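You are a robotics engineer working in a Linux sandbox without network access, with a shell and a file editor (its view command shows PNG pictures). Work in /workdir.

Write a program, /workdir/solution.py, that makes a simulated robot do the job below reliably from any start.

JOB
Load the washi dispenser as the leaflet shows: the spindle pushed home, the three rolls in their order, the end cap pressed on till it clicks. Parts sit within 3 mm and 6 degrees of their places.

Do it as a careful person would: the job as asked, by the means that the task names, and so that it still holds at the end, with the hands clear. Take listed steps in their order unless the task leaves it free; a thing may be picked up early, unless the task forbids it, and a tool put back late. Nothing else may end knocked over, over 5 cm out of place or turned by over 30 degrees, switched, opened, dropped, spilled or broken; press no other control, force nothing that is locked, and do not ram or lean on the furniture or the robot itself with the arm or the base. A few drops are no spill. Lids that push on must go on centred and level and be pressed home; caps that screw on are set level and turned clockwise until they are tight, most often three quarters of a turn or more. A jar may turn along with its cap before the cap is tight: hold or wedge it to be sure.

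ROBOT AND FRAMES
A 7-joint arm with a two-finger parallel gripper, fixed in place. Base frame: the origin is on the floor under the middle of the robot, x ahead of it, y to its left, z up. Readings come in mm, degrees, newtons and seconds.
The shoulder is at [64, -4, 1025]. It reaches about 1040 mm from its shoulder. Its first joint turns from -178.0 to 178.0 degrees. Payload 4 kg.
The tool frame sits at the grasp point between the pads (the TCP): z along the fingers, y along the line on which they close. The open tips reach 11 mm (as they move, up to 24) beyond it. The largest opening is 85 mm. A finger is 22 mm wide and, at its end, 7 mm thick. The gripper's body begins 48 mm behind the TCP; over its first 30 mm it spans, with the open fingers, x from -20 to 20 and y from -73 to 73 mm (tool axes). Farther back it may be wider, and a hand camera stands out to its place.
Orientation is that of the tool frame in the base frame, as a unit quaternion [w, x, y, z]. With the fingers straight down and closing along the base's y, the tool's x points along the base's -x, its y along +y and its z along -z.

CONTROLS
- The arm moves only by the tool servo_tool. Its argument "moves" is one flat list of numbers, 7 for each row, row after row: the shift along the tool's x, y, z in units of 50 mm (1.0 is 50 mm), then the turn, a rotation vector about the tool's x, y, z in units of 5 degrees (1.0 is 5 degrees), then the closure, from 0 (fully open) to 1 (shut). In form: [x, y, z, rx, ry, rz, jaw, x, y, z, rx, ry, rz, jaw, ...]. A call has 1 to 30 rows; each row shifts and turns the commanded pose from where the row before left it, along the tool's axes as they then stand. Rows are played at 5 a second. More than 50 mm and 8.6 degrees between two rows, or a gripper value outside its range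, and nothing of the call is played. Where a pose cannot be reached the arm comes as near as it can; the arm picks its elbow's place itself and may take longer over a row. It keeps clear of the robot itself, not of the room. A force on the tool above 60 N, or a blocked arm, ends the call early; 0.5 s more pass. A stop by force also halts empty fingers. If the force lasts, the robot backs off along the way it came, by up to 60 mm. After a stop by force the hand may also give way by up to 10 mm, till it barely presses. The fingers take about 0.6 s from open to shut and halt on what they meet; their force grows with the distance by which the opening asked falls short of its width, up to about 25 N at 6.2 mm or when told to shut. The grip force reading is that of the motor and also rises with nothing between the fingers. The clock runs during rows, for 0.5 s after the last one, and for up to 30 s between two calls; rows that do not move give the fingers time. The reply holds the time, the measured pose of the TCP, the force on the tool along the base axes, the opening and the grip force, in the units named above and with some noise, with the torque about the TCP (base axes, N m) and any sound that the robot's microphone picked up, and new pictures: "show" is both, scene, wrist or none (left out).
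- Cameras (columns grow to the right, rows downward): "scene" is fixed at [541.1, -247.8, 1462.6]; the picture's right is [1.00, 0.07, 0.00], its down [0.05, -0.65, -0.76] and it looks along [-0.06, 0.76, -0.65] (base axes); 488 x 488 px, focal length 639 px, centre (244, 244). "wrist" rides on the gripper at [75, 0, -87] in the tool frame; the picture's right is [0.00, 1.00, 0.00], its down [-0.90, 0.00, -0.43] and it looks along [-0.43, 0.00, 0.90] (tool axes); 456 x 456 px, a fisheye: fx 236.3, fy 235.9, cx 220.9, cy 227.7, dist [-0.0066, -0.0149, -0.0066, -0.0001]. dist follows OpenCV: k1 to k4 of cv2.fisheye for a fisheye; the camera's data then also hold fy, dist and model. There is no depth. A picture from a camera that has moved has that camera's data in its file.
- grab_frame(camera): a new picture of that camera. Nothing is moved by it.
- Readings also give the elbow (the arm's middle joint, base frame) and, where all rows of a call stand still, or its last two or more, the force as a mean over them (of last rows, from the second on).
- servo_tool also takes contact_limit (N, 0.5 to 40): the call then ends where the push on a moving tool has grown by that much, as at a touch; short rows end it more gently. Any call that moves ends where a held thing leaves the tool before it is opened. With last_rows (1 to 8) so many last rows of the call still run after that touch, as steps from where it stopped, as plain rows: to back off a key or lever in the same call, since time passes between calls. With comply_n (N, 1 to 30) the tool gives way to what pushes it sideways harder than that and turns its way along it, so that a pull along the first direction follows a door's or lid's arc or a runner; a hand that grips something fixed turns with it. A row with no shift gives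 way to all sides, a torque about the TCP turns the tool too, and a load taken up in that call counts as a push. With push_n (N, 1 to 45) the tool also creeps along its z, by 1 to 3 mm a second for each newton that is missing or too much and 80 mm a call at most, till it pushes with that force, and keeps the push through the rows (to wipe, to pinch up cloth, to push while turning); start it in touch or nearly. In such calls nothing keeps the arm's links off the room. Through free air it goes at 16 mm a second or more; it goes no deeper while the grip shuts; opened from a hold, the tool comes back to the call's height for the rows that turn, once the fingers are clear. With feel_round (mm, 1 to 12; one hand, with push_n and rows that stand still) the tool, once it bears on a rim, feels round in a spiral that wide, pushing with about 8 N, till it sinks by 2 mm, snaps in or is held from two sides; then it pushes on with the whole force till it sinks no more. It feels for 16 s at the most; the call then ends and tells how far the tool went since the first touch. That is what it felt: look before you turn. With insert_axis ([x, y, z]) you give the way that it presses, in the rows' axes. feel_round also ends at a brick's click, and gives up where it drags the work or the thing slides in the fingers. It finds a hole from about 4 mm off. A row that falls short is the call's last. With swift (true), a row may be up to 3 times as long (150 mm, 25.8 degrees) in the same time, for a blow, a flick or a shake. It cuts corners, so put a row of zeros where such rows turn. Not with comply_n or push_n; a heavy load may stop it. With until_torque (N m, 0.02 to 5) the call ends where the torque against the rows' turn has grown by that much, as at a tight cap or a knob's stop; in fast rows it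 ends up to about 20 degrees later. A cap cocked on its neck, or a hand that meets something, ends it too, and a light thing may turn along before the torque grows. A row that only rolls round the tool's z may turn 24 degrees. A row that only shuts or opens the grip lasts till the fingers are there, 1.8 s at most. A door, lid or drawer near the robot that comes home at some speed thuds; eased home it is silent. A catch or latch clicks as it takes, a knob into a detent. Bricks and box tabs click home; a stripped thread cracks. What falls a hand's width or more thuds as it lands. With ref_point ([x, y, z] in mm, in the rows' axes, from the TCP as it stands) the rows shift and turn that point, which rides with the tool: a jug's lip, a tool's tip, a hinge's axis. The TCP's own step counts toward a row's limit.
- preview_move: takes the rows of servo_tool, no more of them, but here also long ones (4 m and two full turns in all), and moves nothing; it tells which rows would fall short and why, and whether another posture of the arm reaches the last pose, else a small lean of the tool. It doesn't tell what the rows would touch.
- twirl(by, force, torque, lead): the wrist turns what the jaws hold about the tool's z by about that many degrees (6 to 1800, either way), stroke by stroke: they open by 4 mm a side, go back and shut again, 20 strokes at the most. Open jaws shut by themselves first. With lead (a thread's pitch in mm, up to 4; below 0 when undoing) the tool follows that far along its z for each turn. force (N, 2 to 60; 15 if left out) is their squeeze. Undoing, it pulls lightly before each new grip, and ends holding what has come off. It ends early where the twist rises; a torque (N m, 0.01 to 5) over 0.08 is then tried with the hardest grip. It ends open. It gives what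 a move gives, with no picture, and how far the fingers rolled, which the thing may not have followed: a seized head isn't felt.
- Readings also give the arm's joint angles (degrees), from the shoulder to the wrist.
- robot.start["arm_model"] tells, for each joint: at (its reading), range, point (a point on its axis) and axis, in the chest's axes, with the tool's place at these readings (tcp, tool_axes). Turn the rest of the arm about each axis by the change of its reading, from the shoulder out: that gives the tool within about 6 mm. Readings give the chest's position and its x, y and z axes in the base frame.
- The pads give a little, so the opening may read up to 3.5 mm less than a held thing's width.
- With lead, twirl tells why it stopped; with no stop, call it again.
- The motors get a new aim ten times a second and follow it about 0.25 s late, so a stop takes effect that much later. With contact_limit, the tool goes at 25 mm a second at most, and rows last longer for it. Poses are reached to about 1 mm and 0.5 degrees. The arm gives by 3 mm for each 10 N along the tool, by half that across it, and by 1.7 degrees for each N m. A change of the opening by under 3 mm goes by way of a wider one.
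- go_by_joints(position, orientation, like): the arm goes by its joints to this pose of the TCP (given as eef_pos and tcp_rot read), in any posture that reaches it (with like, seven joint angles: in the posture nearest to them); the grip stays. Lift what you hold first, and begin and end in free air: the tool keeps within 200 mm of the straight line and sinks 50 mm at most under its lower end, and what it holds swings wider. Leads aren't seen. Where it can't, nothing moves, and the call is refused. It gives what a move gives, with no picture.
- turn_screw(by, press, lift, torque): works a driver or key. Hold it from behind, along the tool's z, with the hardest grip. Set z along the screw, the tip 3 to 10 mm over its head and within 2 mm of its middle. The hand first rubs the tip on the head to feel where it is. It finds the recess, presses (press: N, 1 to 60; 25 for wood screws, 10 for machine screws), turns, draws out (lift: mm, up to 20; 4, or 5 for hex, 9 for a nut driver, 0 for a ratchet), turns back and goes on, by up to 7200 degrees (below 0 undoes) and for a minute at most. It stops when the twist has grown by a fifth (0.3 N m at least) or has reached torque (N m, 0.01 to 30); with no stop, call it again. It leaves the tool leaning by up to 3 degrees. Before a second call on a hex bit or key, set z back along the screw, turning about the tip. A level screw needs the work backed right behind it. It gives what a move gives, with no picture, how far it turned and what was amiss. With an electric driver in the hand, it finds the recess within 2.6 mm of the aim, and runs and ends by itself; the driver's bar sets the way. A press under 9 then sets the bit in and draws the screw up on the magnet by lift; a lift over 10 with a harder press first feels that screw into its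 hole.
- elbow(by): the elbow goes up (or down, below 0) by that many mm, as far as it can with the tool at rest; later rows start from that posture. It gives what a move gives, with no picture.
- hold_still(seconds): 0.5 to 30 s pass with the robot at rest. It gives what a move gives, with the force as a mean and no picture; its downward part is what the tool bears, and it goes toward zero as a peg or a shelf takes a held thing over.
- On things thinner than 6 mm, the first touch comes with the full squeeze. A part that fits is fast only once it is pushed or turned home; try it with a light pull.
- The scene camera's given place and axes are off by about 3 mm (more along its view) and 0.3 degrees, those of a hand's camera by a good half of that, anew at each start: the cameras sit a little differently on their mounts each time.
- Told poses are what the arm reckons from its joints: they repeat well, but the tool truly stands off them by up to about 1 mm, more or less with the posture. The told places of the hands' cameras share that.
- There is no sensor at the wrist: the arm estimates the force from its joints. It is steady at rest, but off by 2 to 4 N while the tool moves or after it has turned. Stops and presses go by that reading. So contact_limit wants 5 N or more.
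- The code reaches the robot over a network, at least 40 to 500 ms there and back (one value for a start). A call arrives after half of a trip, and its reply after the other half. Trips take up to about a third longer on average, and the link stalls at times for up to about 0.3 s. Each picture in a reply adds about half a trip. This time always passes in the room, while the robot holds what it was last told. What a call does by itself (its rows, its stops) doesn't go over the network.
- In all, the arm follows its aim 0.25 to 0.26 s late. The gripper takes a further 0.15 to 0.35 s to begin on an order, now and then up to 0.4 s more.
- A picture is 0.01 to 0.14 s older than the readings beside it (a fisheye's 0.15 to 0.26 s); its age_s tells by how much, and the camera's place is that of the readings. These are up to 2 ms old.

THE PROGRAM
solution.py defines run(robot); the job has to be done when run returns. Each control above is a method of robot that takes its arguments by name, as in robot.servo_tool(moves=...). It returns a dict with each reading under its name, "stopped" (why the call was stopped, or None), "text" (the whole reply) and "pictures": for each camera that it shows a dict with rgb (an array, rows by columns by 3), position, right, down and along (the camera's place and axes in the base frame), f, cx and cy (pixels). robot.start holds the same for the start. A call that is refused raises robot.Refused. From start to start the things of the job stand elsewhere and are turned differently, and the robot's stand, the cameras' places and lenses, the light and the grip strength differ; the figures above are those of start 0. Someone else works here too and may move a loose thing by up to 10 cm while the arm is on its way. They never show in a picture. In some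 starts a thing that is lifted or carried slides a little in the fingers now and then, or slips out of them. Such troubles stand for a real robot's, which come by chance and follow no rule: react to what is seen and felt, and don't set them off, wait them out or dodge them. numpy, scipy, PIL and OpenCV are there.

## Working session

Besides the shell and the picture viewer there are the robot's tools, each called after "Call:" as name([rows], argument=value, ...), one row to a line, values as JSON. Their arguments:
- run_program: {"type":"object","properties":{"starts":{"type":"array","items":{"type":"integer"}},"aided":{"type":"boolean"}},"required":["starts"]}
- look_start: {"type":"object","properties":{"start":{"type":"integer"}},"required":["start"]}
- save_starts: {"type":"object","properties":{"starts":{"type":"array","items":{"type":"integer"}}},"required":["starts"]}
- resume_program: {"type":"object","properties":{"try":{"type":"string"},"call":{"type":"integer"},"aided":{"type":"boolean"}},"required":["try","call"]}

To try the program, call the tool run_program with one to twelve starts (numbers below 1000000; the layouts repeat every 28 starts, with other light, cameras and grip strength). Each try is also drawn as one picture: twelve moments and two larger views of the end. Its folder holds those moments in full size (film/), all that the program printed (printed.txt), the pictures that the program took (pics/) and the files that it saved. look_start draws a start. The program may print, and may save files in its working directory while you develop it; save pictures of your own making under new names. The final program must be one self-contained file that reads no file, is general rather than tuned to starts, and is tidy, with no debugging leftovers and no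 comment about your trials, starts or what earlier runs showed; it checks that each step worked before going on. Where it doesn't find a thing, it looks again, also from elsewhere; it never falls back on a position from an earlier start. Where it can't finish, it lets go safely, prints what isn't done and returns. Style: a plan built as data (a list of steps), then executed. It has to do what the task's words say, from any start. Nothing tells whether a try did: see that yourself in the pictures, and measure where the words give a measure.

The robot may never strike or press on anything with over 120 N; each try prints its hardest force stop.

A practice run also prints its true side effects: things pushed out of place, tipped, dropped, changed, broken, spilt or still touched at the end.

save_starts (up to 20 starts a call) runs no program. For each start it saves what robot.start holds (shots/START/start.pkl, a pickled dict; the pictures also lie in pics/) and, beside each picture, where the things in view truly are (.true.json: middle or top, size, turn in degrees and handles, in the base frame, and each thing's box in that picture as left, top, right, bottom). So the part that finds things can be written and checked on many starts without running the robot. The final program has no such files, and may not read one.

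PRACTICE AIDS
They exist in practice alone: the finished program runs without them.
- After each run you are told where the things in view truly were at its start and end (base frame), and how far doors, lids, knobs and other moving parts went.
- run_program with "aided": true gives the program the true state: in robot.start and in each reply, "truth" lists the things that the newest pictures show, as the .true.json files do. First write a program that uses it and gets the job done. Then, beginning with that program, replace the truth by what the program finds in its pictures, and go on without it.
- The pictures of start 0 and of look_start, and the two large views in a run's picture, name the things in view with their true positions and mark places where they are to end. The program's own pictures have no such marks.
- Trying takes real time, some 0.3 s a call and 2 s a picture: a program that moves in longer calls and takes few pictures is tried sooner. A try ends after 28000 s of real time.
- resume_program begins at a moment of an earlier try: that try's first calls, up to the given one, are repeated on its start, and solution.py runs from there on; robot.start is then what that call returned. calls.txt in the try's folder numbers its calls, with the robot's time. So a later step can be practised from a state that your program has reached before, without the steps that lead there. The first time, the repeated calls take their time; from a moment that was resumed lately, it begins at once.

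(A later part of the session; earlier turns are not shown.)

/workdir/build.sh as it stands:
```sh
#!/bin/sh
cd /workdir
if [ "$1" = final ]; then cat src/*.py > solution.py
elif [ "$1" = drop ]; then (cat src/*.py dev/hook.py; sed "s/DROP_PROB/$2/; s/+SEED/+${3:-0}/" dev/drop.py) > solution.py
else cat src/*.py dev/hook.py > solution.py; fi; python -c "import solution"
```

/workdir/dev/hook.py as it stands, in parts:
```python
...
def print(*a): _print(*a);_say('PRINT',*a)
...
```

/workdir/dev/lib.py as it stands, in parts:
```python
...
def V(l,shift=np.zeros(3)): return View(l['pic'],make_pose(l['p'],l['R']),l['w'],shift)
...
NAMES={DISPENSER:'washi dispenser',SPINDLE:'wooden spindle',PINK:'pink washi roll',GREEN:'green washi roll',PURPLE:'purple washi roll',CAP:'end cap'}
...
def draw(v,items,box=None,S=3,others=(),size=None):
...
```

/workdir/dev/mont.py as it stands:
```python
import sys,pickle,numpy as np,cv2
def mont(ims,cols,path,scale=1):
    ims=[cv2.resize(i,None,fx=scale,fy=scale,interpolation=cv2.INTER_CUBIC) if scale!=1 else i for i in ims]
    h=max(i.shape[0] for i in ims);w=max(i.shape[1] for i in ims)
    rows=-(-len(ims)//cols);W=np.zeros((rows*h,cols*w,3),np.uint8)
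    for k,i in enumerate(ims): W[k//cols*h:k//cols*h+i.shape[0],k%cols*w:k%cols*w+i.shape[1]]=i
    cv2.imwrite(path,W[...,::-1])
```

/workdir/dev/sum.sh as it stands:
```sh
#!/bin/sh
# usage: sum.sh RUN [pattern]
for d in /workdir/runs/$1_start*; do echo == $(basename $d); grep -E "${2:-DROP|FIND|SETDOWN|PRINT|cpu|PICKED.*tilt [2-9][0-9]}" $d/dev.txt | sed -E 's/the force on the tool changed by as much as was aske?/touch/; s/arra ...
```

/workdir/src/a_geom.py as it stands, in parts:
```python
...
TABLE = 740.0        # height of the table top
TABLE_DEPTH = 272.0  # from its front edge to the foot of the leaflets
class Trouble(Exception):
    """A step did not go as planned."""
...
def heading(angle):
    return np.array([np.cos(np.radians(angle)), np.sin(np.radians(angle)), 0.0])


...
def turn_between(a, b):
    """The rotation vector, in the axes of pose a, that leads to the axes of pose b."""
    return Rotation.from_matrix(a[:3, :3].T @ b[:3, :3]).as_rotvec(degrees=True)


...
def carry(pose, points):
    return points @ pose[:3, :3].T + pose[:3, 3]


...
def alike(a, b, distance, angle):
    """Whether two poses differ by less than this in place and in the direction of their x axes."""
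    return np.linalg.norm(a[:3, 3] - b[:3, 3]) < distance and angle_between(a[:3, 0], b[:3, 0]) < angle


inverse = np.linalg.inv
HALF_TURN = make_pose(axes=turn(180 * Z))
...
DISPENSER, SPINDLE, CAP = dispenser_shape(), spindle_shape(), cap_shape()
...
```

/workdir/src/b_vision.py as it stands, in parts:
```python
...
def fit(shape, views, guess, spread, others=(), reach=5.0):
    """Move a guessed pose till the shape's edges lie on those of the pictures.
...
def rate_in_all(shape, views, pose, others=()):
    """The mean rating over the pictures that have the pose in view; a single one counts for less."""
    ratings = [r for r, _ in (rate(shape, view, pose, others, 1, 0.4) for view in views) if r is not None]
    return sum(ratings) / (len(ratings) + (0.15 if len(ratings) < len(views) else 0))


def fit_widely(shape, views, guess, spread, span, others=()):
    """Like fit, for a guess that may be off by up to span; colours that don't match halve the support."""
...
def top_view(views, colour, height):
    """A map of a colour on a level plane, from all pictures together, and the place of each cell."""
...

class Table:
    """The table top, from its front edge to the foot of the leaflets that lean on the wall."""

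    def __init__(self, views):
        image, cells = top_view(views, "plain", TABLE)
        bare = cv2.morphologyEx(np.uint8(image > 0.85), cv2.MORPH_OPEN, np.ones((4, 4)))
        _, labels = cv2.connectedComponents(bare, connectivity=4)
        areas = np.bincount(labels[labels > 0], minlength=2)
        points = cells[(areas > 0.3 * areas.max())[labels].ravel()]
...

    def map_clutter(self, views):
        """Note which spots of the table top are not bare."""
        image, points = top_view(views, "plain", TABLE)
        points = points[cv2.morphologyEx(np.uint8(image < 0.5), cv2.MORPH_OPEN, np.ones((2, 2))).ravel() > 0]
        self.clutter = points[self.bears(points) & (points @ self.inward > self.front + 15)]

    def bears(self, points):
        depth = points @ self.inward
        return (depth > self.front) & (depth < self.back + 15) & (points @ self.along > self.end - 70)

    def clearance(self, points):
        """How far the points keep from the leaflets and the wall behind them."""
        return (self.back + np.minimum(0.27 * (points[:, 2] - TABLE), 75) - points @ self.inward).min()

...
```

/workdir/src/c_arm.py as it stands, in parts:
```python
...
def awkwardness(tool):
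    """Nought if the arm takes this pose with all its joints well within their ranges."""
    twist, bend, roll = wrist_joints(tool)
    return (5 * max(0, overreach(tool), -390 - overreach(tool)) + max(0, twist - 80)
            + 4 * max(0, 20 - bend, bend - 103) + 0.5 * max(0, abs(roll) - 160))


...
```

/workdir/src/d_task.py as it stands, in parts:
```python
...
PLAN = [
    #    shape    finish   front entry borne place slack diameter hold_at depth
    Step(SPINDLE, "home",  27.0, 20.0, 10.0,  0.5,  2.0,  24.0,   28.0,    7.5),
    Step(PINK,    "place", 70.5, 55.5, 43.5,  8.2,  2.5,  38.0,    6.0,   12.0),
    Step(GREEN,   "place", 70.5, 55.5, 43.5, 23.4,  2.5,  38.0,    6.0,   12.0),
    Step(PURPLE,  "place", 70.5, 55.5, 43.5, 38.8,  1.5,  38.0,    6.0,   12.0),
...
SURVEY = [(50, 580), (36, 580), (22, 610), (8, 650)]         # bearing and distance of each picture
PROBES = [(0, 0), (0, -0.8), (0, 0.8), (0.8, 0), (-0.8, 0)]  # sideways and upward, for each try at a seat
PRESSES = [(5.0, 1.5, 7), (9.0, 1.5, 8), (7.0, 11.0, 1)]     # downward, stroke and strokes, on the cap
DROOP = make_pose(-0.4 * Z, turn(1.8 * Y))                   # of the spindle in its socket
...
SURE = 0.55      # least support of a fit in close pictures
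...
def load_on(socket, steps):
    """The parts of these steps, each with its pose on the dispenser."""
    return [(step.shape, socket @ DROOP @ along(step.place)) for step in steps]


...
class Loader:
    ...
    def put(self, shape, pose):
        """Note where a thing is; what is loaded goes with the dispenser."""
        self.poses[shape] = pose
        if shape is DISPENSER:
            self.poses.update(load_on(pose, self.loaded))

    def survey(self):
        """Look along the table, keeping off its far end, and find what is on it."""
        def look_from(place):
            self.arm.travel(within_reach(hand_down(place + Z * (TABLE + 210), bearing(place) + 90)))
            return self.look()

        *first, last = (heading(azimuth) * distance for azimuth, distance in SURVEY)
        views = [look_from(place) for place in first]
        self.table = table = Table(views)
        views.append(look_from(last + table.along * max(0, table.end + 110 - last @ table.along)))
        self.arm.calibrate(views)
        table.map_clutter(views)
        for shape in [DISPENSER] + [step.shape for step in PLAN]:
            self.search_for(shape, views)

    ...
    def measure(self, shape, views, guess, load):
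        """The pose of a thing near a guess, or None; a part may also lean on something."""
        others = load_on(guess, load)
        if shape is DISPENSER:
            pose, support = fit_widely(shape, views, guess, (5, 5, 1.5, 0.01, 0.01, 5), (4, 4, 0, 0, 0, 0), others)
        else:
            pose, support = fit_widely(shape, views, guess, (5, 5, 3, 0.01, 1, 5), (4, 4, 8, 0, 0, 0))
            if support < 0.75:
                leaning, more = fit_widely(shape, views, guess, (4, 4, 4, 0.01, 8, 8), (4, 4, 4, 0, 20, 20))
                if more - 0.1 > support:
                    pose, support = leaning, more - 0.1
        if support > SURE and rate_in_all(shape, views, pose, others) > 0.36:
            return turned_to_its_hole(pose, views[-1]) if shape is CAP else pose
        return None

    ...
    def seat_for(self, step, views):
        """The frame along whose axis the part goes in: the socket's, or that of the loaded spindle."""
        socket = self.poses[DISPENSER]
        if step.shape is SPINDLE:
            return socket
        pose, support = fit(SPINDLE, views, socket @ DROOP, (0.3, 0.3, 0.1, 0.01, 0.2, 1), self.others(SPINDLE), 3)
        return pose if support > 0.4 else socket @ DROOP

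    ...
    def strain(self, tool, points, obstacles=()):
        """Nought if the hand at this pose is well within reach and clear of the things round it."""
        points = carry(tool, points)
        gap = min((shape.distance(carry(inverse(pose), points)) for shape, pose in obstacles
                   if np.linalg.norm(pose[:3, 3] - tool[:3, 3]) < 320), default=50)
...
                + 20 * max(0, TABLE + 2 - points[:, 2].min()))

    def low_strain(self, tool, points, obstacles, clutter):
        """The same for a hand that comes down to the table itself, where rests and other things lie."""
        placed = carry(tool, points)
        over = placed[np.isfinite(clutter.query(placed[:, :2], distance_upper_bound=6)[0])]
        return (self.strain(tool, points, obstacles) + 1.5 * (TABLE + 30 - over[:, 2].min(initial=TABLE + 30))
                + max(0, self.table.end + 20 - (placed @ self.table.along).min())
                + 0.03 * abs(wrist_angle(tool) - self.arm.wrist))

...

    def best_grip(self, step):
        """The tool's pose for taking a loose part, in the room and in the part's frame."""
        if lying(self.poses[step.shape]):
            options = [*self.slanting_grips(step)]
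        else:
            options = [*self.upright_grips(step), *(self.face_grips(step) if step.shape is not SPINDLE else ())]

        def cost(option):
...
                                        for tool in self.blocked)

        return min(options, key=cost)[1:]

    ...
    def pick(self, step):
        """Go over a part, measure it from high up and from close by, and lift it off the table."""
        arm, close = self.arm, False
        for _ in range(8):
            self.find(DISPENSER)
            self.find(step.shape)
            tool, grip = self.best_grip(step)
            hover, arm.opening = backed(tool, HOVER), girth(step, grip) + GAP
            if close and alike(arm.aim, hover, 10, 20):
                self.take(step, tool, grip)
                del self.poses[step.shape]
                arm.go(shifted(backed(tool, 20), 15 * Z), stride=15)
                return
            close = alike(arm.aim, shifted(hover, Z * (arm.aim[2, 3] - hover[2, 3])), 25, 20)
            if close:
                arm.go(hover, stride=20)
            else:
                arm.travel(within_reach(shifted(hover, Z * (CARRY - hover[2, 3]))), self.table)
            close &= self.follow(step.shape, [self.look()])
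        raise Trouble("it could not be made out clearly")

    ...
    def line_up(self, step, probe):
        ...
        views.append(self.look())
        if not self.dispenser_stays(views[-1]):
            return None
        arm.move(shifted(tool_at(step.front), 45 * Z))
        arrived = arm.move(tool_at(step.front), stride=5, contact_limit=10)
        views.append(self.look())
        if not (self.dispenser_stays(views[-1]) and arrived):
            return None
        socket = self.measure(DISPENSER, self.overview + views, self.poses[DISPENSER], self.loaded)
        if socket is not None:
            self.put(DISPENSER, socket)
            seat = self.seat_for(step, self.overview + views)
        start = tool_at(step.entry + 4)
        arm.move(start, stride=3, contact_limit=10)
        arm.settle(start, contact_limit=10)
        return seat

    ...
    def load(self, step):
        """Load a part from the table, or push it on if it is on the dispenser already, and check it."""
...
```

View /workdir/v/a.png

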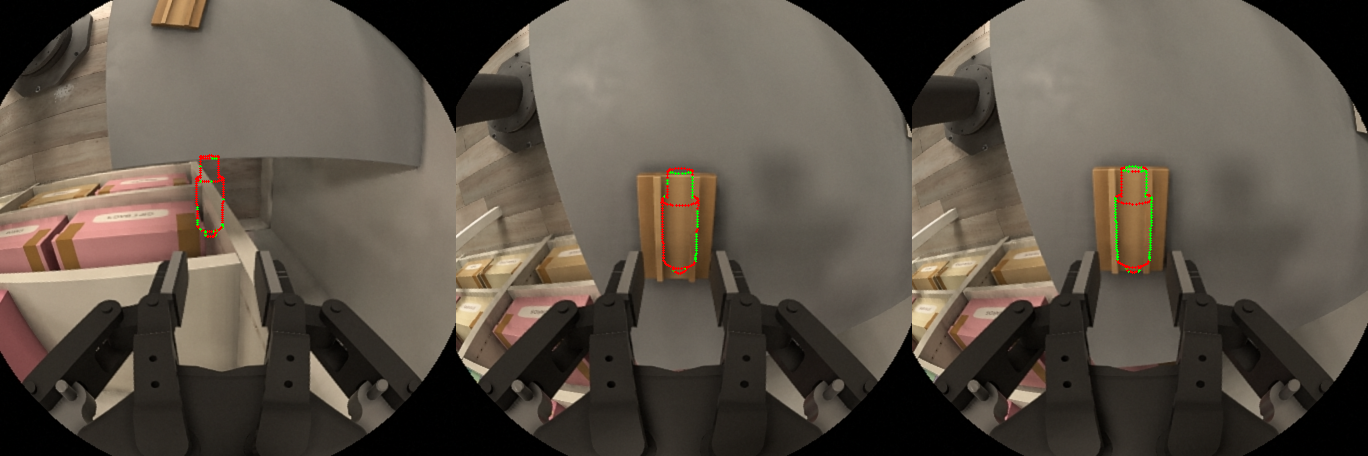

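```bash
cd /workdir; python - <<'E'
def rep(a,b,n=1):
    global s
    assert s.count(a)==n,(a,s.count(a))
    s=s.replace(a,b)
s=open('src/b_vision.py').read()
a=s.index('class Table:');b=s.index('    def map_clutter')
s=s[:a]+'''def bare_map(views):
    """Which cells of the table's plane look bare, and the place of each cell."""
    image, cells = top_view(views, "plain", TABLE)
    return cv2.morphologyEx(np.uint8(image > 0.85), cv2.MORPH_OPEN, np.ones((4, 4))), cells


class Table:
    """The table top, from its front edge to the foot of the leaflets that lean on the wall."""

    def __init__(self, views):
        bare, cells = bare_map(views)
        _, labels = cv2.connectedComponents(bare, connectivity=4)
        areas = np.bincount(labels[labels > 0], minlength=2)
        points = cells[(areas > 0.3 * areas.max())[labels].ravel()]
        if len(points) < 1000:
            raise Trouble("the table is not to be seen")

        def front_edge(angle):
            """The clearest line across this direction that has a band of bare table behind it."""
            counts = np.histogram(points @ heading(angle), np.arange(200, 1100, 5))[0]
            rise = (counts[3:-40] - counts[:-43]) * np.convolve(counts, np.ones(40), "valid")[4:]
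            return rise.max(), angle, 205 + 5 * rise.argmax()

        _, angle, self.front = max(map(front_edge, np.arange(0, 90, 0.5)))
        self.inward, self.along = heading(angle), heading(angle + 90)
        self.back = self.front + TABLE_DEPTH
        self.end = np.percentile(self.bare_offsets(views, 120), 0.7)
        self.map_clutter(views)

    def bare_offsets(self, views, width):
        """How far along the table the bare cells lie, in a strip behind its front edge."""
        bare, cells = bare_map(views)
        depth = cells @ self.inward - self.front
        return cells[(bare.ravel() > 0) & (depth > 10) & (depth < width)] @ self.along

    def trace_end(self, views):
        """Follow the table on from where it was last seen, to the first break in it."""
        counts = np.histogram(self.end - self.bare_offsets(views, 190), np.arange(0, 120, 8))[0]
        self.end -= 8 * np.append(counts < 8, True).argmax()

'''+s[b:]
rep("self.end - 70)","self.end - 10)")
open('src/b_vision.py','w').write(s)

s=open('src/d_task.py').read()
rep('''        table.map_clutter(views)
        for shape in [DISP''','''        table.trace_end(views)
        table.map_clutter(views)
        for shape in [DISP''')
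rep('''PROBES = [(0, 0), (0, -0.8), (0, 0.8), (0.8, 0), (-0.8, 0)]  # sideways and upward, for each try at a seat
''','''PROBES = [(0, 0), (0, 0.9), (0, -0.9), (1, 0), (-1, 0),      # sideways and upward, for each try at a seat
          (1.3, 1.3), (-1.3, 1.3), (1.3, -1.3), (-1.3, -1.3)]
''')
a=s.index('        others = load_on(guess, load)\n');b=s.index('            return turned_to_its_hole')
s=s[:a]+'''        if shape is DISPENSER:
            others = load_on(guess, load)
            pose, support = fit_widely(shape, views, guess, (5, 5, 1.5, 0.01, 0.01, 5), (4, 4, 0, 0, 0, 0), others)
        else:
            others = self.others(shape)
            pose, support = fit_widely(shape, views, guess, (5, 5, 3, 0.01, 1, 5), (4, 4, 8, 0, 0, 0), others)
            if support < 0.75:
                leaning, more = fit_widely(shape, views, guess, (4, 4, 4, 0.01, 8, 8), (4, 4, 4, 0, 20, 20), others)
                if more - 0.1 > support:
                    pose, support = leaning, more - 0.1
        over_table = pose[2, 3] > TABLE + min(height for _, height in shape.lies) - 5
        if support > SURE and over_table and rate_in_all(shape, views, pose, others) > 0.36:
'''+s[b:]
rep('''        return (8 * max(0, 8 - gap) + 60 * max(0, 2 - gap) + 1.5 * max(0, 20 - self.table.clearance(points)) + awkwardness(tool)
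                + 20 * max(0, TABLE + 2 - points[:, 2].min()))
''','''        return (awkwardness(tool) + 8 * max(0, 8 - gap) + 60 * max(0, 2 - gap)
                + 1.5 * max(0, 20 - self.table.clearance(points))
                + max(0, self.table.end - 25 - (points @ self.table.along).min())
                + 20 * max(0, TABLE + 2 - points[:, 2].min()))
''')
rep('''                + max(0, self.table.end + 20 - (placed @ self.table.along).min())
''','')
rep('''    def best_grip(self, step):
        """The tool's pose for taking a loose part, in the room and in the part's frame."""''','''    def best_grip(self, step, chosen):
        """The tool's pose for taking a loose part, in the room and in its frame; near the one chosen before."""''')
rep('''            return option[0] + 80 * sum(alike(option[1], tool, 15, 35) or alike(option[1] @ HALF_TURN, tool, 15, 35)
                                        for tool in self.blocked)
''','''            own, tool, _ = option
            change = 0 if chosen is None else min(40, 0.6 * np.linalg.norm(turn_between(chosen, tool)))
            failures = sum(alike(way, other, 15, 35) for way in (tool, tool @ HALF_TURN) for other in self.blocked)
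            return own + change + 80 * failures
''')
rep("        arm, close = self.arm, False\n","        arm, tool, close = self.arm, None, False\n")
rep("self.best_grip(step)\n","self.best_grip(step, tool)\n")
rep('''        socket = self.measure(DISPENSER, self.overview + views, self.poses[DISPENSER], self.loaded)
        if socket is not None:
            self.put(DISPENSER, socket)
            seat = self.seat_for(step, self.overview + views)
''','''        # Seat and part are measured in the same pictures, so that the camera's own errors cancel.
        socket = self.poses[DISPENSER]
        socket, support = fit(DISPENSER, views, socket, (2, 2, 0.3, 0.01, 0.01, 1), load_on(socket, self.loaded))
        if support > SURE:
            self.put(DISPENSER, socket)
            seat = self.seat_for(step, views)
''')
open('src/d_task.py','w').write(s)
E
cd dev; cat > t21.py <<'E'
from lib import *
seen=set()
for f in sorted(glob.glob('/workdir/runs/*/log.pkl'))[::-1]:
    s=int(f.split('start')[1].split('/')[0])%28
    if s in seen: continue
    L=pickle.load(open(f,'rb'))[:4]
    if len(L)<4 or L[3].get('tag') not in('survey','look_from'): continue
    vs=[V(l) for l in L];t=Table(vs[:3]);e=t.end;t.trace_end(vs);seen.add(s)
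    print(s,t.front,round(e),round(t.end),end=' | ')
E
python t21.py; cat > t23.py <<'E'
from lib import *
SH={s.name:s for s in NAMES}
for f in sorted(glob.glob('/workdir/runs/01[6-9]*/log.pkl')):
    L=pickle.load(open(f,'rb'));out=[];done=set()
    for i,l in enumerate(L):
        if l['tag']=='line_up' and L[i-1]['tag']=='line_up' and l['held'] not in done and i+1<len(L) and L[i+1]['held']==l['held']:
            done.add(l['held']);sh=SH[l['held']];ih=L[i+1]['in_hand'];C=[V(L[k],l['shift']) for k in (i-1,i)]
            for v in C: v.covers.append((sh,v.tool@ih))
            g=l['poses']['dispenser'];pc,sc=fit(DISPENSER,C,g,(2,2,.3,.01,.01,1),load_on(g,PLAN[:l['n']]));t='%s %.2f %4.1f'%(sh.name[:2],sc,turn_between(g,pc)[2])
            if sh is not SPINDLE:
                p,s=fit(SPINDLE,C,pc@DROOP,(.3,.3,.1,.01,.2,1),[(DISPENSER,pc)]+load_on(pc,PLAN[1:l['n']]),3);t+=' %.2f'%s+'%4.1f%4.1f'%tuple(carry(inverse(pc@DROOP),carry(p,46*X))[1:])
            out.append(t)
    if out: print(f[14:26],' | '.join(out))
E
python t23.py
```

```text
16 460 -505 -513 | 15 505 -505 -521 | 14 555 -525 -525 | 10 455 -564 -564 | 12 460 -553 -561 | 11 410 -547 -659 | 9 505 -511 -519 | 8 505 -505 -513 | 7 410 -550 -566 | 6 455 -598 -670 | 3 500 -505 -513 | 13 460 -502 -518 | 5 505 -590 -606 | 4 500 -587 -659 | 2 455 -593 -665 | 1 460 -457 -465 | 26 460 -553 -593 | 19 505 -499 -515 | 0 550 -449 -465 | 016_start13/ sp 0.79 -0.2 | pi 0.77 -0.2 0.85 0.5 0.3 | gr 0.83  0.2 0.80 0.6 0.2 | pu 0.79 -0.1 0.79 0.6 0.2 | en 0.90  0.1 0.53-0.1-0.0
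016_start3/l sp 0.83 -0.2 | pi 0.86 -0.1 0.71 0.3 0.2 | gr 0.84  0.1 0.65 0.4 0.1 | pu 0.85 -0.0 0.88 0.5 0.0 | en 0.82 -0.1 0.47 0.0 0.0
016_start6/l sp 0.86 -0.1 | pi 0.81  0.1 0.64 0.3 0.2 | gr 0.81  0.2 0.57 0.2 0.1 | pu 0.83 -0.0 0.64-0.5 0.1 | en 0.83  0.0 0.85-0.3 0.0
016_start7/l sp 0.79 -0.1 | pi 0.81 -0.3 0.96 0.0-0.2 | gr 0.77 -0.2 0.80 0.2 0.1 | pu 0.82  0.1 0.87 0.1 0.0 | en 0.80  0.2 0.58 0.0 0.1
017_start9/l sp 0.84 -0.2 | pi 0.89 -0.0 0.83 0.4 0.1
018_start10/ sp 0.83 -0.1
018_start11/ sp 0.84 -0.2 | pi 0.81 -0.0 0.73-0.0 0.1 | gr 0.83  0.0 0.71 0.1 0.0 | pu 0.88 -0.2 0.67 0.5-0.0 | en 0.89 -0.3 0.60-0.6 0.1
018_start12/ sp 0.78 -0.1 | pi 0.84 -0.1 0.83 0.1 0.2 | gr 0.83  0.2 0.69 0.2 0.1 | pu 0.85  0.2 0.62-0.6 0.1 | en 0.87  0.2 0.42-0.4 0.0
019_start10/ sp 0.84 -0.0 | pi 0.83 -0.0 0.91 0.0-0.1 | gr 0.84 -0.2 0.91 0.4-0.0 | pu 0.89 -0.3 0.76-0.2 0.2 | en 0.83 -0.0 0.77-0.2-0.1
019_start14/ sp 0.87 -0.4 | pi 0.96  0.0 0.69 0.0-0.1
019_start16/ sp 0.90 -0.2
```

```bash
cd /workdir; sed -i "s/^_wrap(Loader,'seat_for'.*//" dev/hook.py; ./build.sh drop 0.5
```

```text
(no output)
```

Call:
run_program(starts=[14,16,17,18], aided=true)

```text
start 14: the program ran to its end; ended at 679 s after 343 calls; force stops 0; side effects: none; picture: runs/020_start14/film.png
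truly, at the start (base frame, mm): washi dispenser middle [512.0, 471.0, 780.0], turned 150.0 degrees; wooden spindle middle [728.0, 153.0, 760.0], turned 83.0 degrees; pink washi roll middle [636.0, 445.0, 767.0], turned -128.0 degrees; green washi roll middle [677.0, 279.0, 767.0], turned 47.0 degrees; purple washi roll middle [637.0, 316.0, 767.0], turned 47.0 degrees; end cap middle [679.0, 410.0, 767.0], turned 52.0 degrees
truly, at the end (base frame, mm): washi dispenser middle [512.0, 471.0, 780.0], turned 150.0 degrees; pink washi roll middle [521.0, 451.0, 797.0], turned 60.0 degrees; green washi roll middle [507.0, 459.0, 796.0], turned 60.0 degrees; purple washi roll middle [494.0, 467.0, 795.0], turned -114.0 degrees; end cap middle [479.0, 475.0, 796.0], turned 57.0 degrees; purple bead middle [327.0, 602.0, 757.0], turned -45.0 degrees; knurled end knob middle [367.0, 641.0, 758.0], turned -135.0 degrees; roll rest middle [658.0, 428.0, 745.0], turned -37.0 degrees; bead board middle [315.0, 654.0, 748.0], turned -45.0 degrees; green bead middle [334.0, 674.0, 757.0], turned -45.0 degrees; leaflet middle [686.0, 599.0, 883.0], turned -46.0 degrees; roll rest middle [658.0, 299.0, 745.0], turned -42.0 degrees; marble pen holder middle [219.0, 771.0, 762.0], turned -45.0 degrees
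spindle: the arm did not get there (dev drop)
spindle: the arm did not get there (out of reach)
pink roll: the arm did not get there (dev drop)
green roll: the arm did not get there (dev drop)
green roll: the arm did not get there (out of reach)
purple roll: the arm did not get there (dev drop)
end cap: the arm did not get there (out of reach)
The dispenser is loaded.

start 16: the program ran to its end; ended at 725 s after 336 calls; force stops 0; side effects: none; picture: runs/020_start16/film.png
truly, at the start (base frame, mm): washi dispenser middle [399.0, 429.0, 780.0], turned 1.0 degrees; wooden spindle middle [617.0, 97.0, 760.0], turned 75.0 degrees; pink washi roll middle [577.0, 314.0, 767.0], turned -122.0 degrees; green washi roll middle [560.0, 212.0, 767.0], turned 34.0 degrees; purple washi roll middle [529.0, 258.0, 767.0], turned 34.0 degrees; end cap middle [623.0, 284.0, 767.0], turned 58.0 degrees; roll rest middle [546.0, 236.0, 745.0], turned -56.0 degrees; roll rest middle [600.0, 299.0, 745.0], turned -32.0 degrees; spindle rest middle [623.0, 96.0, 745.0], turned -15.0 degrees; leaflet middle [619.0, 483.0, 883.0], turned -50.0 degrees
truly, at the end (base frame, mm): washi dispenser middle [399.0, 429.0, 780.0], turned 2.0 degrees; wooden spindle middle [392.0, 442.0, 797.0], turned 91.0 degrees; pink washi roll middle [381.0, 441.0, 797.0], turned -82.0 degrees; green washi roll middle [396.0, 442.0, 796.0], turned 99.0 degrees; purple washi roll middle [411.0, 442.0, 796.0], turned 100.0 degrees; end cap middle [429.0, 443.0, 796.0], turned 109.0 degrees; purple bead middle [257.0, 531.0, 757.0], turned -45.0 degrees; knurled end knob middle [296.0, 571.0, 758.0], turned -135.0 degrees; gold spacer middle [224.0, 564.0, 754.0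], turned -45.0 degrees; leaflet middle [619.0, 483.0, 883.0], turned -50.0 degrees; roll rest middle [547.0, 237.0, 745.0], turned -56.0 degrees; bead board middle [244.0, 583.0, 748.0], turned -45.0 degrees; green bead middle [264.0, 603.0, 757.0], turned -45.0 degrees; roll rest middle [601.0, 301.0, 745.0], turned -33.0 degrees; heart bead middle [192.0, 596.0, 760.0], turned -45.0 degrees; gold spacer middle [231.0, 636.0, 754.0], turned -45.0 degrees
spindle: the arm did not get there (dev drop)
spindle: it could not be made out clearly
spindle: the fingers met something on the way down
pink roll: the arm did not get there (dev drop)
green roll: the arm did not get there (dev drop)
The dispenser is loaded.

start 17: the program ran to its end; ended at 13 s after 9 calls; force stops 0; side effects: none; picture: runs/020_start17/film.png
truly, at the start (base frame, mm): washi dispenser middle [509.0, 368.0, 780.0], turned 6.0 degrees; wooden spindle middle [833.0, 207.0, 760.0], turned 11.0 degrees; pink washi roll middle [600.0, 288.0, 767.0], turned -110.0 degrees; green washi roll middle [589.0, 134.0, 767.0], turned 10.0 degrees; purple washi roll middle [579.0, 188.0, 767.0], turned 10.0 degrees; end cap middle [651.0, 268.0, 767.0], turned 70.0 degrees; roll rest middle [585.0, 161.0, 745.0], turned -80.0 degrees; diary middle [691.0, -392.0, 1184.0], turned -135.0 degrees; diary middle [664.0, -419.0, 1180.0], turned -135.0 degrees
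truly, at the end (base frame, mm): washi dispenser middle [509.0, 368.0, 780.0], turned 6.0 degrees; pink washi roll middle [600.0, 288.0, 767.0], turned -110.0 degrees; green washi roll middle [589.0, 134.0, 767.0], turned 10.0 degrees; purple washi roll middle [579.0, 188.0, 767.0], turned 10.0 degrees; end cap middle [651.0, 268.0, 767.0], turned 70.0 degrees; purple bead middle [292.0, 496.0, 757.0], turned -45.0 degrees; roll rest middle [626.0, 278.0, 745.0], turned -20.0 degrees; knurled end knob middle [332.0, 535.0, 758.0], turned -135.0 degrees; roll rest middle [585.0, 161.0, 745.0], turned -80.0 degrees; leaflet middle [675.0, 451.0, 883.0], turned -46.0 degrees; gold spacer middle [259.0, 528.0, 754.0], turned -45.0 degrees; bead board middle [279.0, 548.0, 748.0], turned -45.0 degrees; green bead middle [299.0, 568.0, 757.0], turned -45.0 degrees; heart bead middle [227.0, 561.0, 760.0], turned -45.0 degrees; gold spacer middle [266.0, 600.0, 754.0], turned -45.0 degrees
survey: the arm did not get there (out of reach)
survey: the arm did not get there (out of reach)
survey: the arm did not get there (out of reach)
survey: the arm did not get there (out of reach)
survey: the arm did not get there (out of reach)
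survey: the arm did not get there (out of reach)
survey: the arm did not get there (out of reach)
survey: the arm did not get there (out of reach)
Not loaded: spindle, pink roll, green roll, purple roll, end cap

start 18: the program ran to its end; ended at 982 s after 391 calls; force stops 0; side effects: none; picture: runs/020_start18/film.png
truly, at the start (base frame, mm): washi dispenser middle [426.0, 422.0, 780.0], turned -66.0 degrees; wooden spindle middle [696.0, 132.0, 760.0], turned 25.0 degrees; pink washi roll middle [639.0, 310.0, 767.0], turned -130.0 degrees; green washi roll middle [608.0, 217.0, 767.0], turned 31.0 degrees; purple washi roll middle [579.0, 264.0, 767.0], turned 31.0 degrees; end cap middle [680.0, 272.0, 767.0], turned 49.0 degrees; purple bead middle [327.0, 531.0, 757.0], turned -45.0 degrees; gold spacer middle [295.0, 564.0, 754.0], turned -45.0 degrees; heart bead middle [262.0, 596.0, 760.0], turned -45.0 degrees; knurled end knob middle [367.0, 571.0, 758.0], turned -135.0 degrees; bead board middle [315.0, 583.0, 748.0], turned -45.0 degrees; green bead middle [334.0, 603.0, 757.0], turned -45.0 degrees; gold spacer middle [302.0, 636.0, 754.0], turned -45.0 degrees; roll rest middle [594.0, 241.0, 745.0], turned -59.0 degrees; marble pen holder middle [219.0, 700.0, 762.0], turned -45.0 degrees
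truly, at the end (base frame, mm): washi dispenser middle [458.0, 359.0, 780.0], turned -68.0 degrees; pink washi roll middle [463.0, 379.0, 796.0], turned 36.0 degrees; green washi roll middle [469.0, 364.0, 796.0], turned 22.0 degrees; purple washi roll middle [474.0, 350.0, 796.0], turned -155.0 degrees; end cap middle [481.0, 334.0, 796.0], turned 32.0 degrees; roll rest middle [594.0, 241.0, 745.0], turned -59.0 degrees; roll rest middle [655.0, 289.0, 745.0], turned -42.0 degrees; purple bead middle [327.0, 531.0, 757.0], turned -45.0 degrees; leaflet middle [668.0, 502.0, 883.0], turned -41.0 degrees; knurled end knob middle [367.0, 571.0, 758.0], turned -135.0 degrees; gold spacer middle [295.0, 564.0, 754.0], turned -45.0 degrees; bead board middle [315.0, 583.0, 748.0], turned -45.0 degrees; spindle rest middle [699.0, 127.0, 745.0], turned -65.0 degrees; green bead middle [334.0, 603.0, 757.0], turned -45.0 degrees
spindle: it is -5.9 mm off its place
pink roll: the arm did not get there (dev drop)
green roll: the arm did not get there (dev drop)
purple roll: the arm did not get there (dev drop)
end cap: the arm did not get there (dev drop)
end cap: the fingers missed it
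The dispenser is loaded.
```

```bash
cd /workdir; dev/sum.sh 020 "FIND|SETDOWN|PRINT [a-z ]*: [^t]|PRINT [a-z ]*: the [^a]|cpu|PICKED.*tilt [2-9][0-9]" 16
```

```text
== 020_start14
 97.0 FIND spindle (([675.1, 207. , 751.5]), ([ 1. , 0.3, -0. ])) true [694.0, 212.0, 752.0]
187.1 FIND pink roll (([636.2, 444.8, 766.1]), ([-0.8, 0.6, 0. ])) true [636.0, 445.0, 767.0]
246.4 FIND pink roll (([608.6, 530.6, 760. ]), ([-0.7, 0.7, 0. ])) true [609.0, 531.0, 759.0]
361.4 FIND green roll (([592.2, 352.8, 747.5]), ([0. , 0.1, 1. ])) true [593.0, 353.0, 747.0]
380.5 PICKED green roll sense +1 tilt 46 pred [116. 33. 150.] w 37.5 q [-16. 68. -58. 108. -49. -16. 110.]
398.9 SETDOWN [347.7 495. 797.1] tilt 44 q [95. 53. 22. 96. 48. 36. 58.]
513.4 FIND purple roll (([567.1, 373.8, 747.3]), ([0., 0., 1.])) true [568.0, 374.0, 747.0]
533.8 PICKED purple roll sense +1 tilt 51 pred [ 75. 52. 137.] w 37.2 q [ -3. 61. -26. 90. -52. 36. 125.]
550.6 SETDOWN [354.1 522.8 793.5] tilt 47 q [86. 73. 19. 46. 23. 86. 57.]
615.1 PICKED end cap sense -1 tilt 20 pred [ 12. 45. 120.] w 37.5 q [ 26. 58. -6. 59. -5. 45. 116.]
633.3 SETDOWN [391.1 492.7 811.6] tilt 0 q [ 67. 52. 22. 72. -20. 60. -3.]
678.8 cpu 118 [([ 0.7, -0.4, -1. ]), ([ 7.9, 0.3, -1. ]), ([24. , 0.4, -2. ]), ([39.3, -0. , -3. ]), ([56.3, 0.5, -2. ])]
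== 020_start16
 92.7 FIND spindle (([286. , 542.9, 749.5]), ([ 0.7, 0.8, -0. ])) true [560.0, 104.0, 752.0]
136.7 FIND spindle (([604.4, 90.9, 747.3]), ([ 1. , -0.3, 0. ])) true [560.0, 104.0, 752.0]
189.8 FIND spindle (([605.4, 98.1, 756.6]), ([ 1. , -0.3, 0. ])) true [560.0, 104.0, 752.0]
229.6 PRINT spindle: it could not be made out clearly
237.9 PRINT spindle: the fingers met something on the way down
350.0 FIND pink roll (([530.6, 366.1, 748.3]), ([-0., -0., 1.])) true [530.0, 366.0, 747.0]
378.1 PICKED pink roll sense +1 tilt 46 pred [ 57. 59. -132.] w 37.2 q [ 87. 65. 48. 85. 6. 41. -97.]
395.7 SETDOWN [639.6 139.7 793.1] tilt 50 q [ -5. 59. 8. 85. -70. 64. -41.]
516.4 FIND green roll (([554.9, 231.6, 759.1]), ([0., 0., 1.])) true [555.0, 232.0, 758.0]
537.2 PICKED green roll sense +1 tilt 51 pred [ 43. 85. 137.] w 37.2 q [-14. 71. -33. 62. -14. 77. 121.]
557.4 SETDOWN [666.4 152.9 797.5] tilt 39 q [ 6. 51. 13. 94. -78. 45. -56.]
725.1 cpu 142 [([ 1.2, 0.7, -1. ]), ([ 8.1, 0.1, -1. ]), ([23.2, 0.6, -2. ]), ([38.1, 0.1, -2. ]), ([56.2, 0.4, -2. ])]
== 020_start17
 13.1 cpu 0 [([ 313.1, -206.5, -38. ]), ([ 107.8, -101.6, -31. ]), ([ 80.8, -253.6, -31. ]), ([ 76.5, -198.8, -31. ]), ([ 156.5, -126.8, -31. ])]
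== 020_start18
103.4 PRINT spindle: it is -5.9 mm off its place
204.3 FIND pink roll (([582.9, 324.8, 750.5]), ([ 0., -0., 1.])) true [584.0, 321.0, 747.0]
264.6 PICKED pink roll sense +1 tilt 45 pred [ 37. 105. -125.] w 37.4 q [ 46. 83. -30. 22. 64. 108. -130.]
286.6 SETDOWN [329.2 438.8 793.1] tilt 49 q [ 50. 70. -58. 107. 102. 98. 27.]
432.4 FIND green roll (([627.7, 216.9, 756.8]), ([ 0.4, -0.1, 0.9])) true [630.0, 214.0, 754.0]
460.7 PICKED green roll sense +1 tilt 25 pred [ 39. 27. -77.] w 37.4 q [ -3. 60. -59. 94. 87. 62. -102.]
480.9 SETDOWN [330.2 437.5 796.8] tilt 40 q [ 43. 71. -67. 106. 100. 96. 34.]
620.8 FIND purple roll (([576. , 272.9, 761.4]), ([ 0.1, -0. , 1. ])) true [578.0, 269.0, 758.0]
641.9 PICKED purple roll sense +1 tilt 50 pred [ 64. 59. 136.] w 38.1 q [-34. 94. -89. 88. 57. 52. 49.]
661.1 SETDOWN [418.1 496.6 804.8] tilt 39 q [ 48. 72. -58. 72. 89. 94. 46.]
811.1 FIND end cap (([667.4, 297.5, 762.1]), ([-0.2, -0.1, 1. ])) true [671.0, 294.0, 758.0]
840.8 PRINT end cap: the fingers missed it
870.6 PICKED end cap sense +1 tilt 47 pred [ 45. 83. -123.] w 37.4 q [ 39. 74. -29. 43. 71. 92. -129.]
892.0 SETDOWN [419.7 496.1 804.3] tilt 37 q [ 45. 73. -63. 73. 92. 95. 47.]
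982.0 cpu 126 [([ 1.8, -0.4, -1. ]), ([ 9. , -0.4, -2. ]), ([25.2, -0.4, -2. ]), ([40., -1., -2.]), ([57.5, -0.5, -2. ])]
```

```bash
cd /workdir; cat runs/020_start17/calls.txt | head -4; python - <<'E'
import pickle,numpy as np
np.set_printoptions(precision=0,suppress=True,linewidth=200)
for s in range(28):
    d=pickle.load(open(f'shots/{s}/start.pkl','rb'));print(s,np.array(d['eef_pos']).astype(int),np.array(d['joint angles']).astype(int),end='\n' if s%2 else '  |  ')
print(d.keys())
E
awk '$1<=150' runs/020_start18/dev.txt | grep -vE "search" | cut -c1-110 | sed -n '2,40p' | grep -vE "dispenser 1 .*sup 0.[89]"
```

```text
1 4.3 s servo_tool
2 5.4 s servo_tool
3 6.5 s servo_tool
4 7.5 s servo_tool
0 [ 368  339 1019] [ 43  22  -6  83   2  74 130]  |  1 [ 162  430 1055] [ 72  18  -5  82   1  79 102]
2 [ 542   77 1011] [-20  35 -53  77  28  80 147]  |  3 [ 314  335 1098] [ 57  14   7  79  -1  85 129]
4 [ 161  430 1063] [ 73  18  -5  80   1  80 101]  |  5 [ 452   80 1065] [-32  24 -65  86  22  83 146]
6 [ 247  387 1021] [ 63  18   0  89   0  72 115]  |  7 [ 467  -92 1077] [  10   15   31   84   -7   82 -158]
8 [ 355  328 1075] [ 49  17   1  79   0  82 132]  |  9 [543  27 992] [-27  35 -53  81  28  77 152]
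10 [ 458   28 1035] [-39  25 -63  91  23  77 153]  |  11 [ 481 -165  993] [   7   25   43   89  -18   71 -141]
12 [484 169 991] [ -5  28 -42  86  19  72 140]  |  13 [ 422  180 1003] [  0  19 -34  95  11  69 142]
14 [ 172  334 1091] [ 71   5   0  92   0  82 108]  |  15 [ 276  367 1014] [ 57  17  -2  91   0  71 119]
16 [ 424  177 1044] [ -1  17 -36  89  10  76 143]  |  17 [ 458  -42 1057] [121 -45  79  91  44  96 140]
18 [ 262  341 1020] [ 59  13   0  95   0  70 121]  |  19 [ 186  420 1070] [ 72  17   0  80   0  81 106]
20 [ 388  341 1010] [ 40  24  -7  82   3  73 131]  |  21 [ 444  -73 1040] [-140  -39  -84   92  -39   91 -124]
22 [ 262  333 1024] [ 58  12   0  96   0  71 121]  |  23 [ 453   79 1069] [-32  24 -65  86  22  83 146]
24 [ 465  209 1038] [  1  25 -39  80  16  79 138]  |  25 [ 476   76 1049] [-29  27 -62  85  24  82 146]
26 [ 407  334 1018] [ 43  24   0  79   0  75 136]  |  27 [ 384  355 1010] [ 47  25   0  80   0  74 132]
dict_keys(['stopped', 'text', 'time_s', 'eef_pos', 'tcp_rot', 'force', 'wrist_torque', 'width', 'finger_force', 'joint angles', 'elbow', 'chest position', 'chest axes', 'pictures', 'arm_model'])
 34.8 #4 measure dispenser 1 [426.5 462.9 801. ] yaw -64.6 moved 8.2 sup 0.06 rate 0.00 col 0.49
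 43.7 #6 measure dispenser 2 [460.4 391.7 802. ] yaw -68.1 moved 0.4 sup 0.80 rate 0.68 col 0.85
 43.7 #6 inspect spindle 2 [462.6 389.9 805.9] yaw -67.9 moved 4.9 sup 0.16 rate 0.08 col 0.08
 43.7 #6 inspect spindle 2 [464.1 385.2 805.2] yaw -66.4 moved 6.5 sup 0.11 rate 0.05 col 0.08
 43.7 INSPECT spindle False true [306.4 123.5 -38. ] q [ 49.  32.  16.  99. -11.  51.  83.]
 50.1 #7 measure spindle 1 [688.3 153.1 767.5] yaw -64.3 moved 3.4 sup 0.84 rate 0.63 col 0.98
 54.0 #8 measure spindle 1 [688.2 153.1 767.2] yaw -64.6 moved 0.3 sup 0.85 rate 0.64 col 0.98
 62.4 PICKED spindle sense -1 tilt 3 pred [  3.  69. 106.] w 23.4 q [ 15.  60.  13.  52. -15.  71. 112.]
 67.5 #9 inhand spindle [26.6  1.6 21.2] pitch -2.0 sup 0.79 w 23.4
 67.5 #9 dispenser_stays dispenser 1 [460.5 390.9 801.7] yaw -68.5 moved 0.9 sup 0.79 rate 0.59 col 0.84
 74.7 #10 inhand spindle [26.9  1.2 21.6] pitch -2.0 sup 0.85 w 23.4
 74.7 #10 dispenser_stays dispenser 1 [460.5 390.7 801.9] yaw -68.4 moved 1.0 sup 0.74 rate 0.64 col 0.87
 80.9   slid to 15.0: [15.1  0.3 -0.5]
 82.3 #11 dispenser_stays dispenser 1 [460.5 390.8 802. ] yaw -68.5 moved 0.1 sup 0.77 rate 0.61 col 0.87
 84.9   slid to 8.0: [ 8.4  0.1 -0.2]
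 91.0    stop: stopped in row 8: the force on the tool changed by as much as was aske  [-0.4 -0.2 -2.1]
 92.9    stop: stopped in row 4: the force on the tool changed by as much as was aske  [ 0.4 -1.7 -0.9]
 92.9   slid to -3.5: [ 1.1  0.3 -0.7]
 99.5 #13 measure dispenser 1 [460.3 391.4 801.8] yaw -68.3 moved 0.7 sup 0.77 rate 0.62 col 0.80
103.4 #14 measure dispenser 2 [460.4 391.6 802. ] yaw -68.1 moved 0.3 sup 0.72 rate 0.67 col 0.82
103.4 #14 inspect spindle 2 [458.4 396.6 801.8] yaw -68.8 moved 5.9 sup 0.70 rate 0.45 col 0.77
103.4 INSPECT spindle [-5.4  0.  -0.2] true [ 0.9 -0.  -1. ] q [ 48.  32.  16.  99. -11.  51.  83.]
103.4 PRINT spindle: it is -5.9 mm off its place
111.5 #16 measure dispenser 2 [460.5 391.4 802.3] yaw -68.3 moved 0.7 sup 0.69 rate 0.66 col 0.79
111.5 #16 inspect spindle 2 [460.5 391.2 802.1] yaw -69.0 moved 0.3 sup 0.74 rate 0.60 col 0.74
111.5 INSPECT spindle [ 0.3 -0.1 -0.2] true [ 0.9 -0.  -1. ] q [ 48.  32.  15.  98. -10.  51.  84.]
122.7    stop: stopped in row 3: the force on the tool changed by as much as was aske  [-1.  -1.   0.2]
122.7   slid to -3.5: [ 0.2 -0.8  0.5]
133.5 #18 measure dispenser 2 [460.5 391.4 802.2] yaw -68.3 moved 0.2 sup 0.77 rate 0.67 col 0.82
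133.5 #18 inspect spindle 2 [460.7 391.2 801.4] yaw -68.6 moved 0.4 sup 0.73 rate 0.59 col 0.76
133.5 INSPECT spindle [ 0.3  0.1 -0.8] true [ 0.9 -0.  -1. ] q [ 48.  32.  15.  99. -12.  51.  84.]
139.9 #19 measure pink roll 1 [637.1 314.3 774.7] yaw 139.4 moved 7.3 sup 0.72 rate 0.63 col 0.79
139.9 #19 measure pink roll 1 [637.1 314.3 774.6] yaw 139.4 moved 7.1 sup 0.72 rate 0.63 col 0.79
145.7 #20 measure pink roll 1 [638.7 313.8 770.8] yaw 140.0 moved 4.3 sup 0.65 rate 0.57 col 0.60
```

View /workdir/runs/020_start17/film.png

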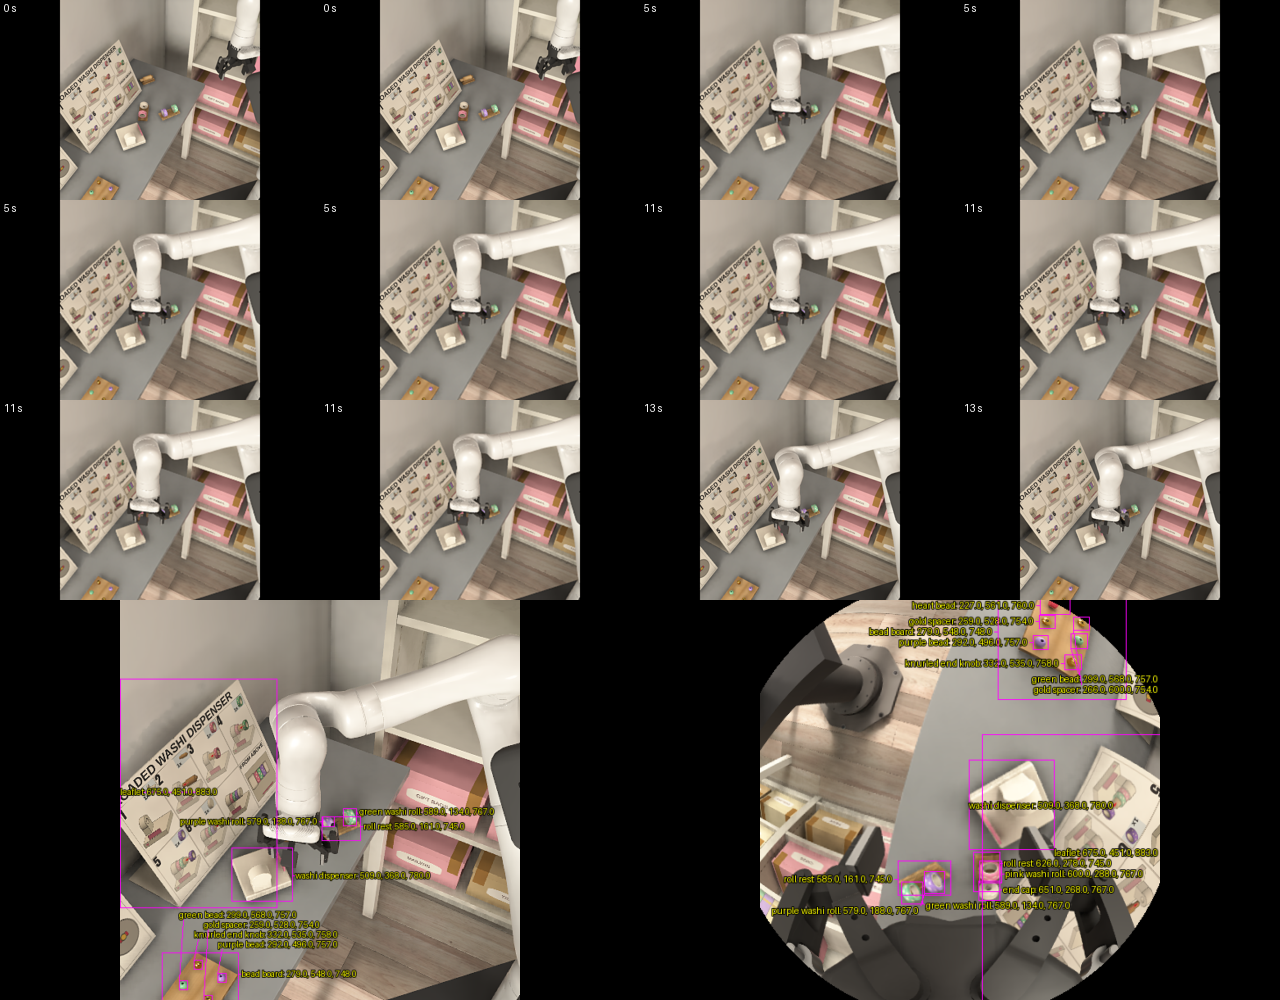

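```bash
cd /workdir; grep table runs/020_start18/dev.txt; cd dev; cat > t24.py <<'E'
from lib import *
for f in sorted(glob.glob('/workdir/runs/0[12][0-9]*/log.pkl'))[-22:]:
    L=pickle.load(open(f,'rb'))
    if len(L)<7: continue
    r=[fit(v.hand,[v],v.tool,(3,3,3,.01,.01,.01),reach=7)+(v,) for v in map(V,L[:4])]
    sh=np.array([carry(inverse(p),v.tool[:3,3]) for p,s,v in r])
    k=[i for i,l in enumerate(L) if l['tag']=='view_dispenser']
    z=''
    if len(k)>2:
        j=next((a for a in k[1:] if a+1 in k and 'dispenser' in L[a+1]['poses'] and np.linalg.norm(L[a]['p']-L[a+1]['p'])>60),k[0]);g=L[j+1]['poses']['dispenser']
        z='z raw %.1f cal %.1f'%tuple(fit(DISPENSER,[V(L[a],c) for a in (j,j+1)],g,(5,5,3,.01,.01,5),reach=7)[0][2,3] for c in (np.zeros(3),L[j]['shift']))
    print(f[14:26],L[5]['shift'],'sd',sh.std(0),'sup %.2f'%np.mean([s for _,s,_ in r]),z)
L=load('020_start18');l=L[1];v0=V(l);v=V(l,L[5]['shift'])
mont([draw(x,[(x.hand,x.tool)],box=[90,250,370,360],S=4) for x in (v0,v)],1,'/workdir/v/a.png')
E
python t24.py
```

```text
 16.8 table 45.0 505 777 -564 [ 0.4  0.5 -0.3]
014_start2/l [-1.57 -0.03  1.44] sd [0.6  0.17 0.69] sup 0.86 z raw 799.4 cal 798.0
014_start3/l [0.78 0.4  0.56] sd [0.09 0.09 0.09] sup 1.00 z raw 799.1 cal 798.5
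014_start4/l [2.73 0.79 1.32] sd [0.12 0.24 0.15] sup 0.97 z raw 799.5 cal 798.2
014_start5/l [ 1.47  0.69 -1.02] sd [0.33 0.21 0.21] sup 0.97 z raw 796.7 cal 797.7
016_start13/ [ 2.44  0.54 -3.33] sd [0.12 0.15 0.14] sup 0.98 z raw 794.4 cal 797.7
016_start3/l [0.36 0.5  1.02] sd [0.27 0.21 0.25] sup 0.98 z raw 799.0 cal 798.0
016_start6/l [-0.04 -0.43 -0.14] sd [0.23 0.16 0.08] sup 0.99 z raw 799.2 cal 799.3
016_start7/l [ 0.67 -0.41  0.52] sd [0.23 0.09 0.59] sup 0.99 z raw 799.5 cal 799.0
017_start10/ [ 1.98  0.03 -1.01] sd [0.13 0.12 0.2 ] sup 0.99 
017_start8/l [ 0.6  -0.15  0.71] sd [0.16 0.25 0.14] sup 0.99 z raw 798.2 cal 797.5
017_start9/l [0.93 1.78 0.08] sd [0.08 0.07 0.05] sup 1.00 z raw 799.1 cal 799.0
018_start10/ [ 2.09  0.13 -1.  ] sd [0.21 0.07 0.1 ] sup 0.99 z raw 797.9 cal 798.9
018_start11/ [ 0.11 -0.32  0.03] sd [0.48 0.17 0.43] sup 1.00 z raw 799.0 cal 799.0
018_start12/ [ 0.13  0.78 -0.3 ] sd [0.11 0.26 0.08] sup 1.00 z raw 797.7 cal 798.0
019_start10/ [ 1.91  0.03 -1.13] sd [0.25 0.18 0.24] sup 0.99 z raw 797.9 cal 799.0
019_start14/ [ 0.24 -0.04 -0.53] sd [0.09 0.21 0.09] sup 0.99 z raw 796.9 cal 797.4
019_start15/ [ 1.01 -0.63  0.51] sd [0.12 0.19 0.24] sup 0.97 z raw 798.5 cal 798.0
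019_start16/ [-0.45  0.1  -0.82] sd [0.29 0.14 0.21] sup 0.94 z raw 797.1 cal 798.0
020_start14/ [ 0.39 -0.07 -0.7 ] sd [0.18 0.32 0.15] sup 0.98 z raw 796.6 cal 797.3
020_start16/ [-0.57  0.2  -0.79] sd [0.36 0.19 0.19] sup 0.99 z raw 798.0 cal 798.8
020_start18/ [ 0.4   0.53 -0.35] sd [0.64 0.73 0.72] sup 0.49 z raw 801.7 cal 802.0
```

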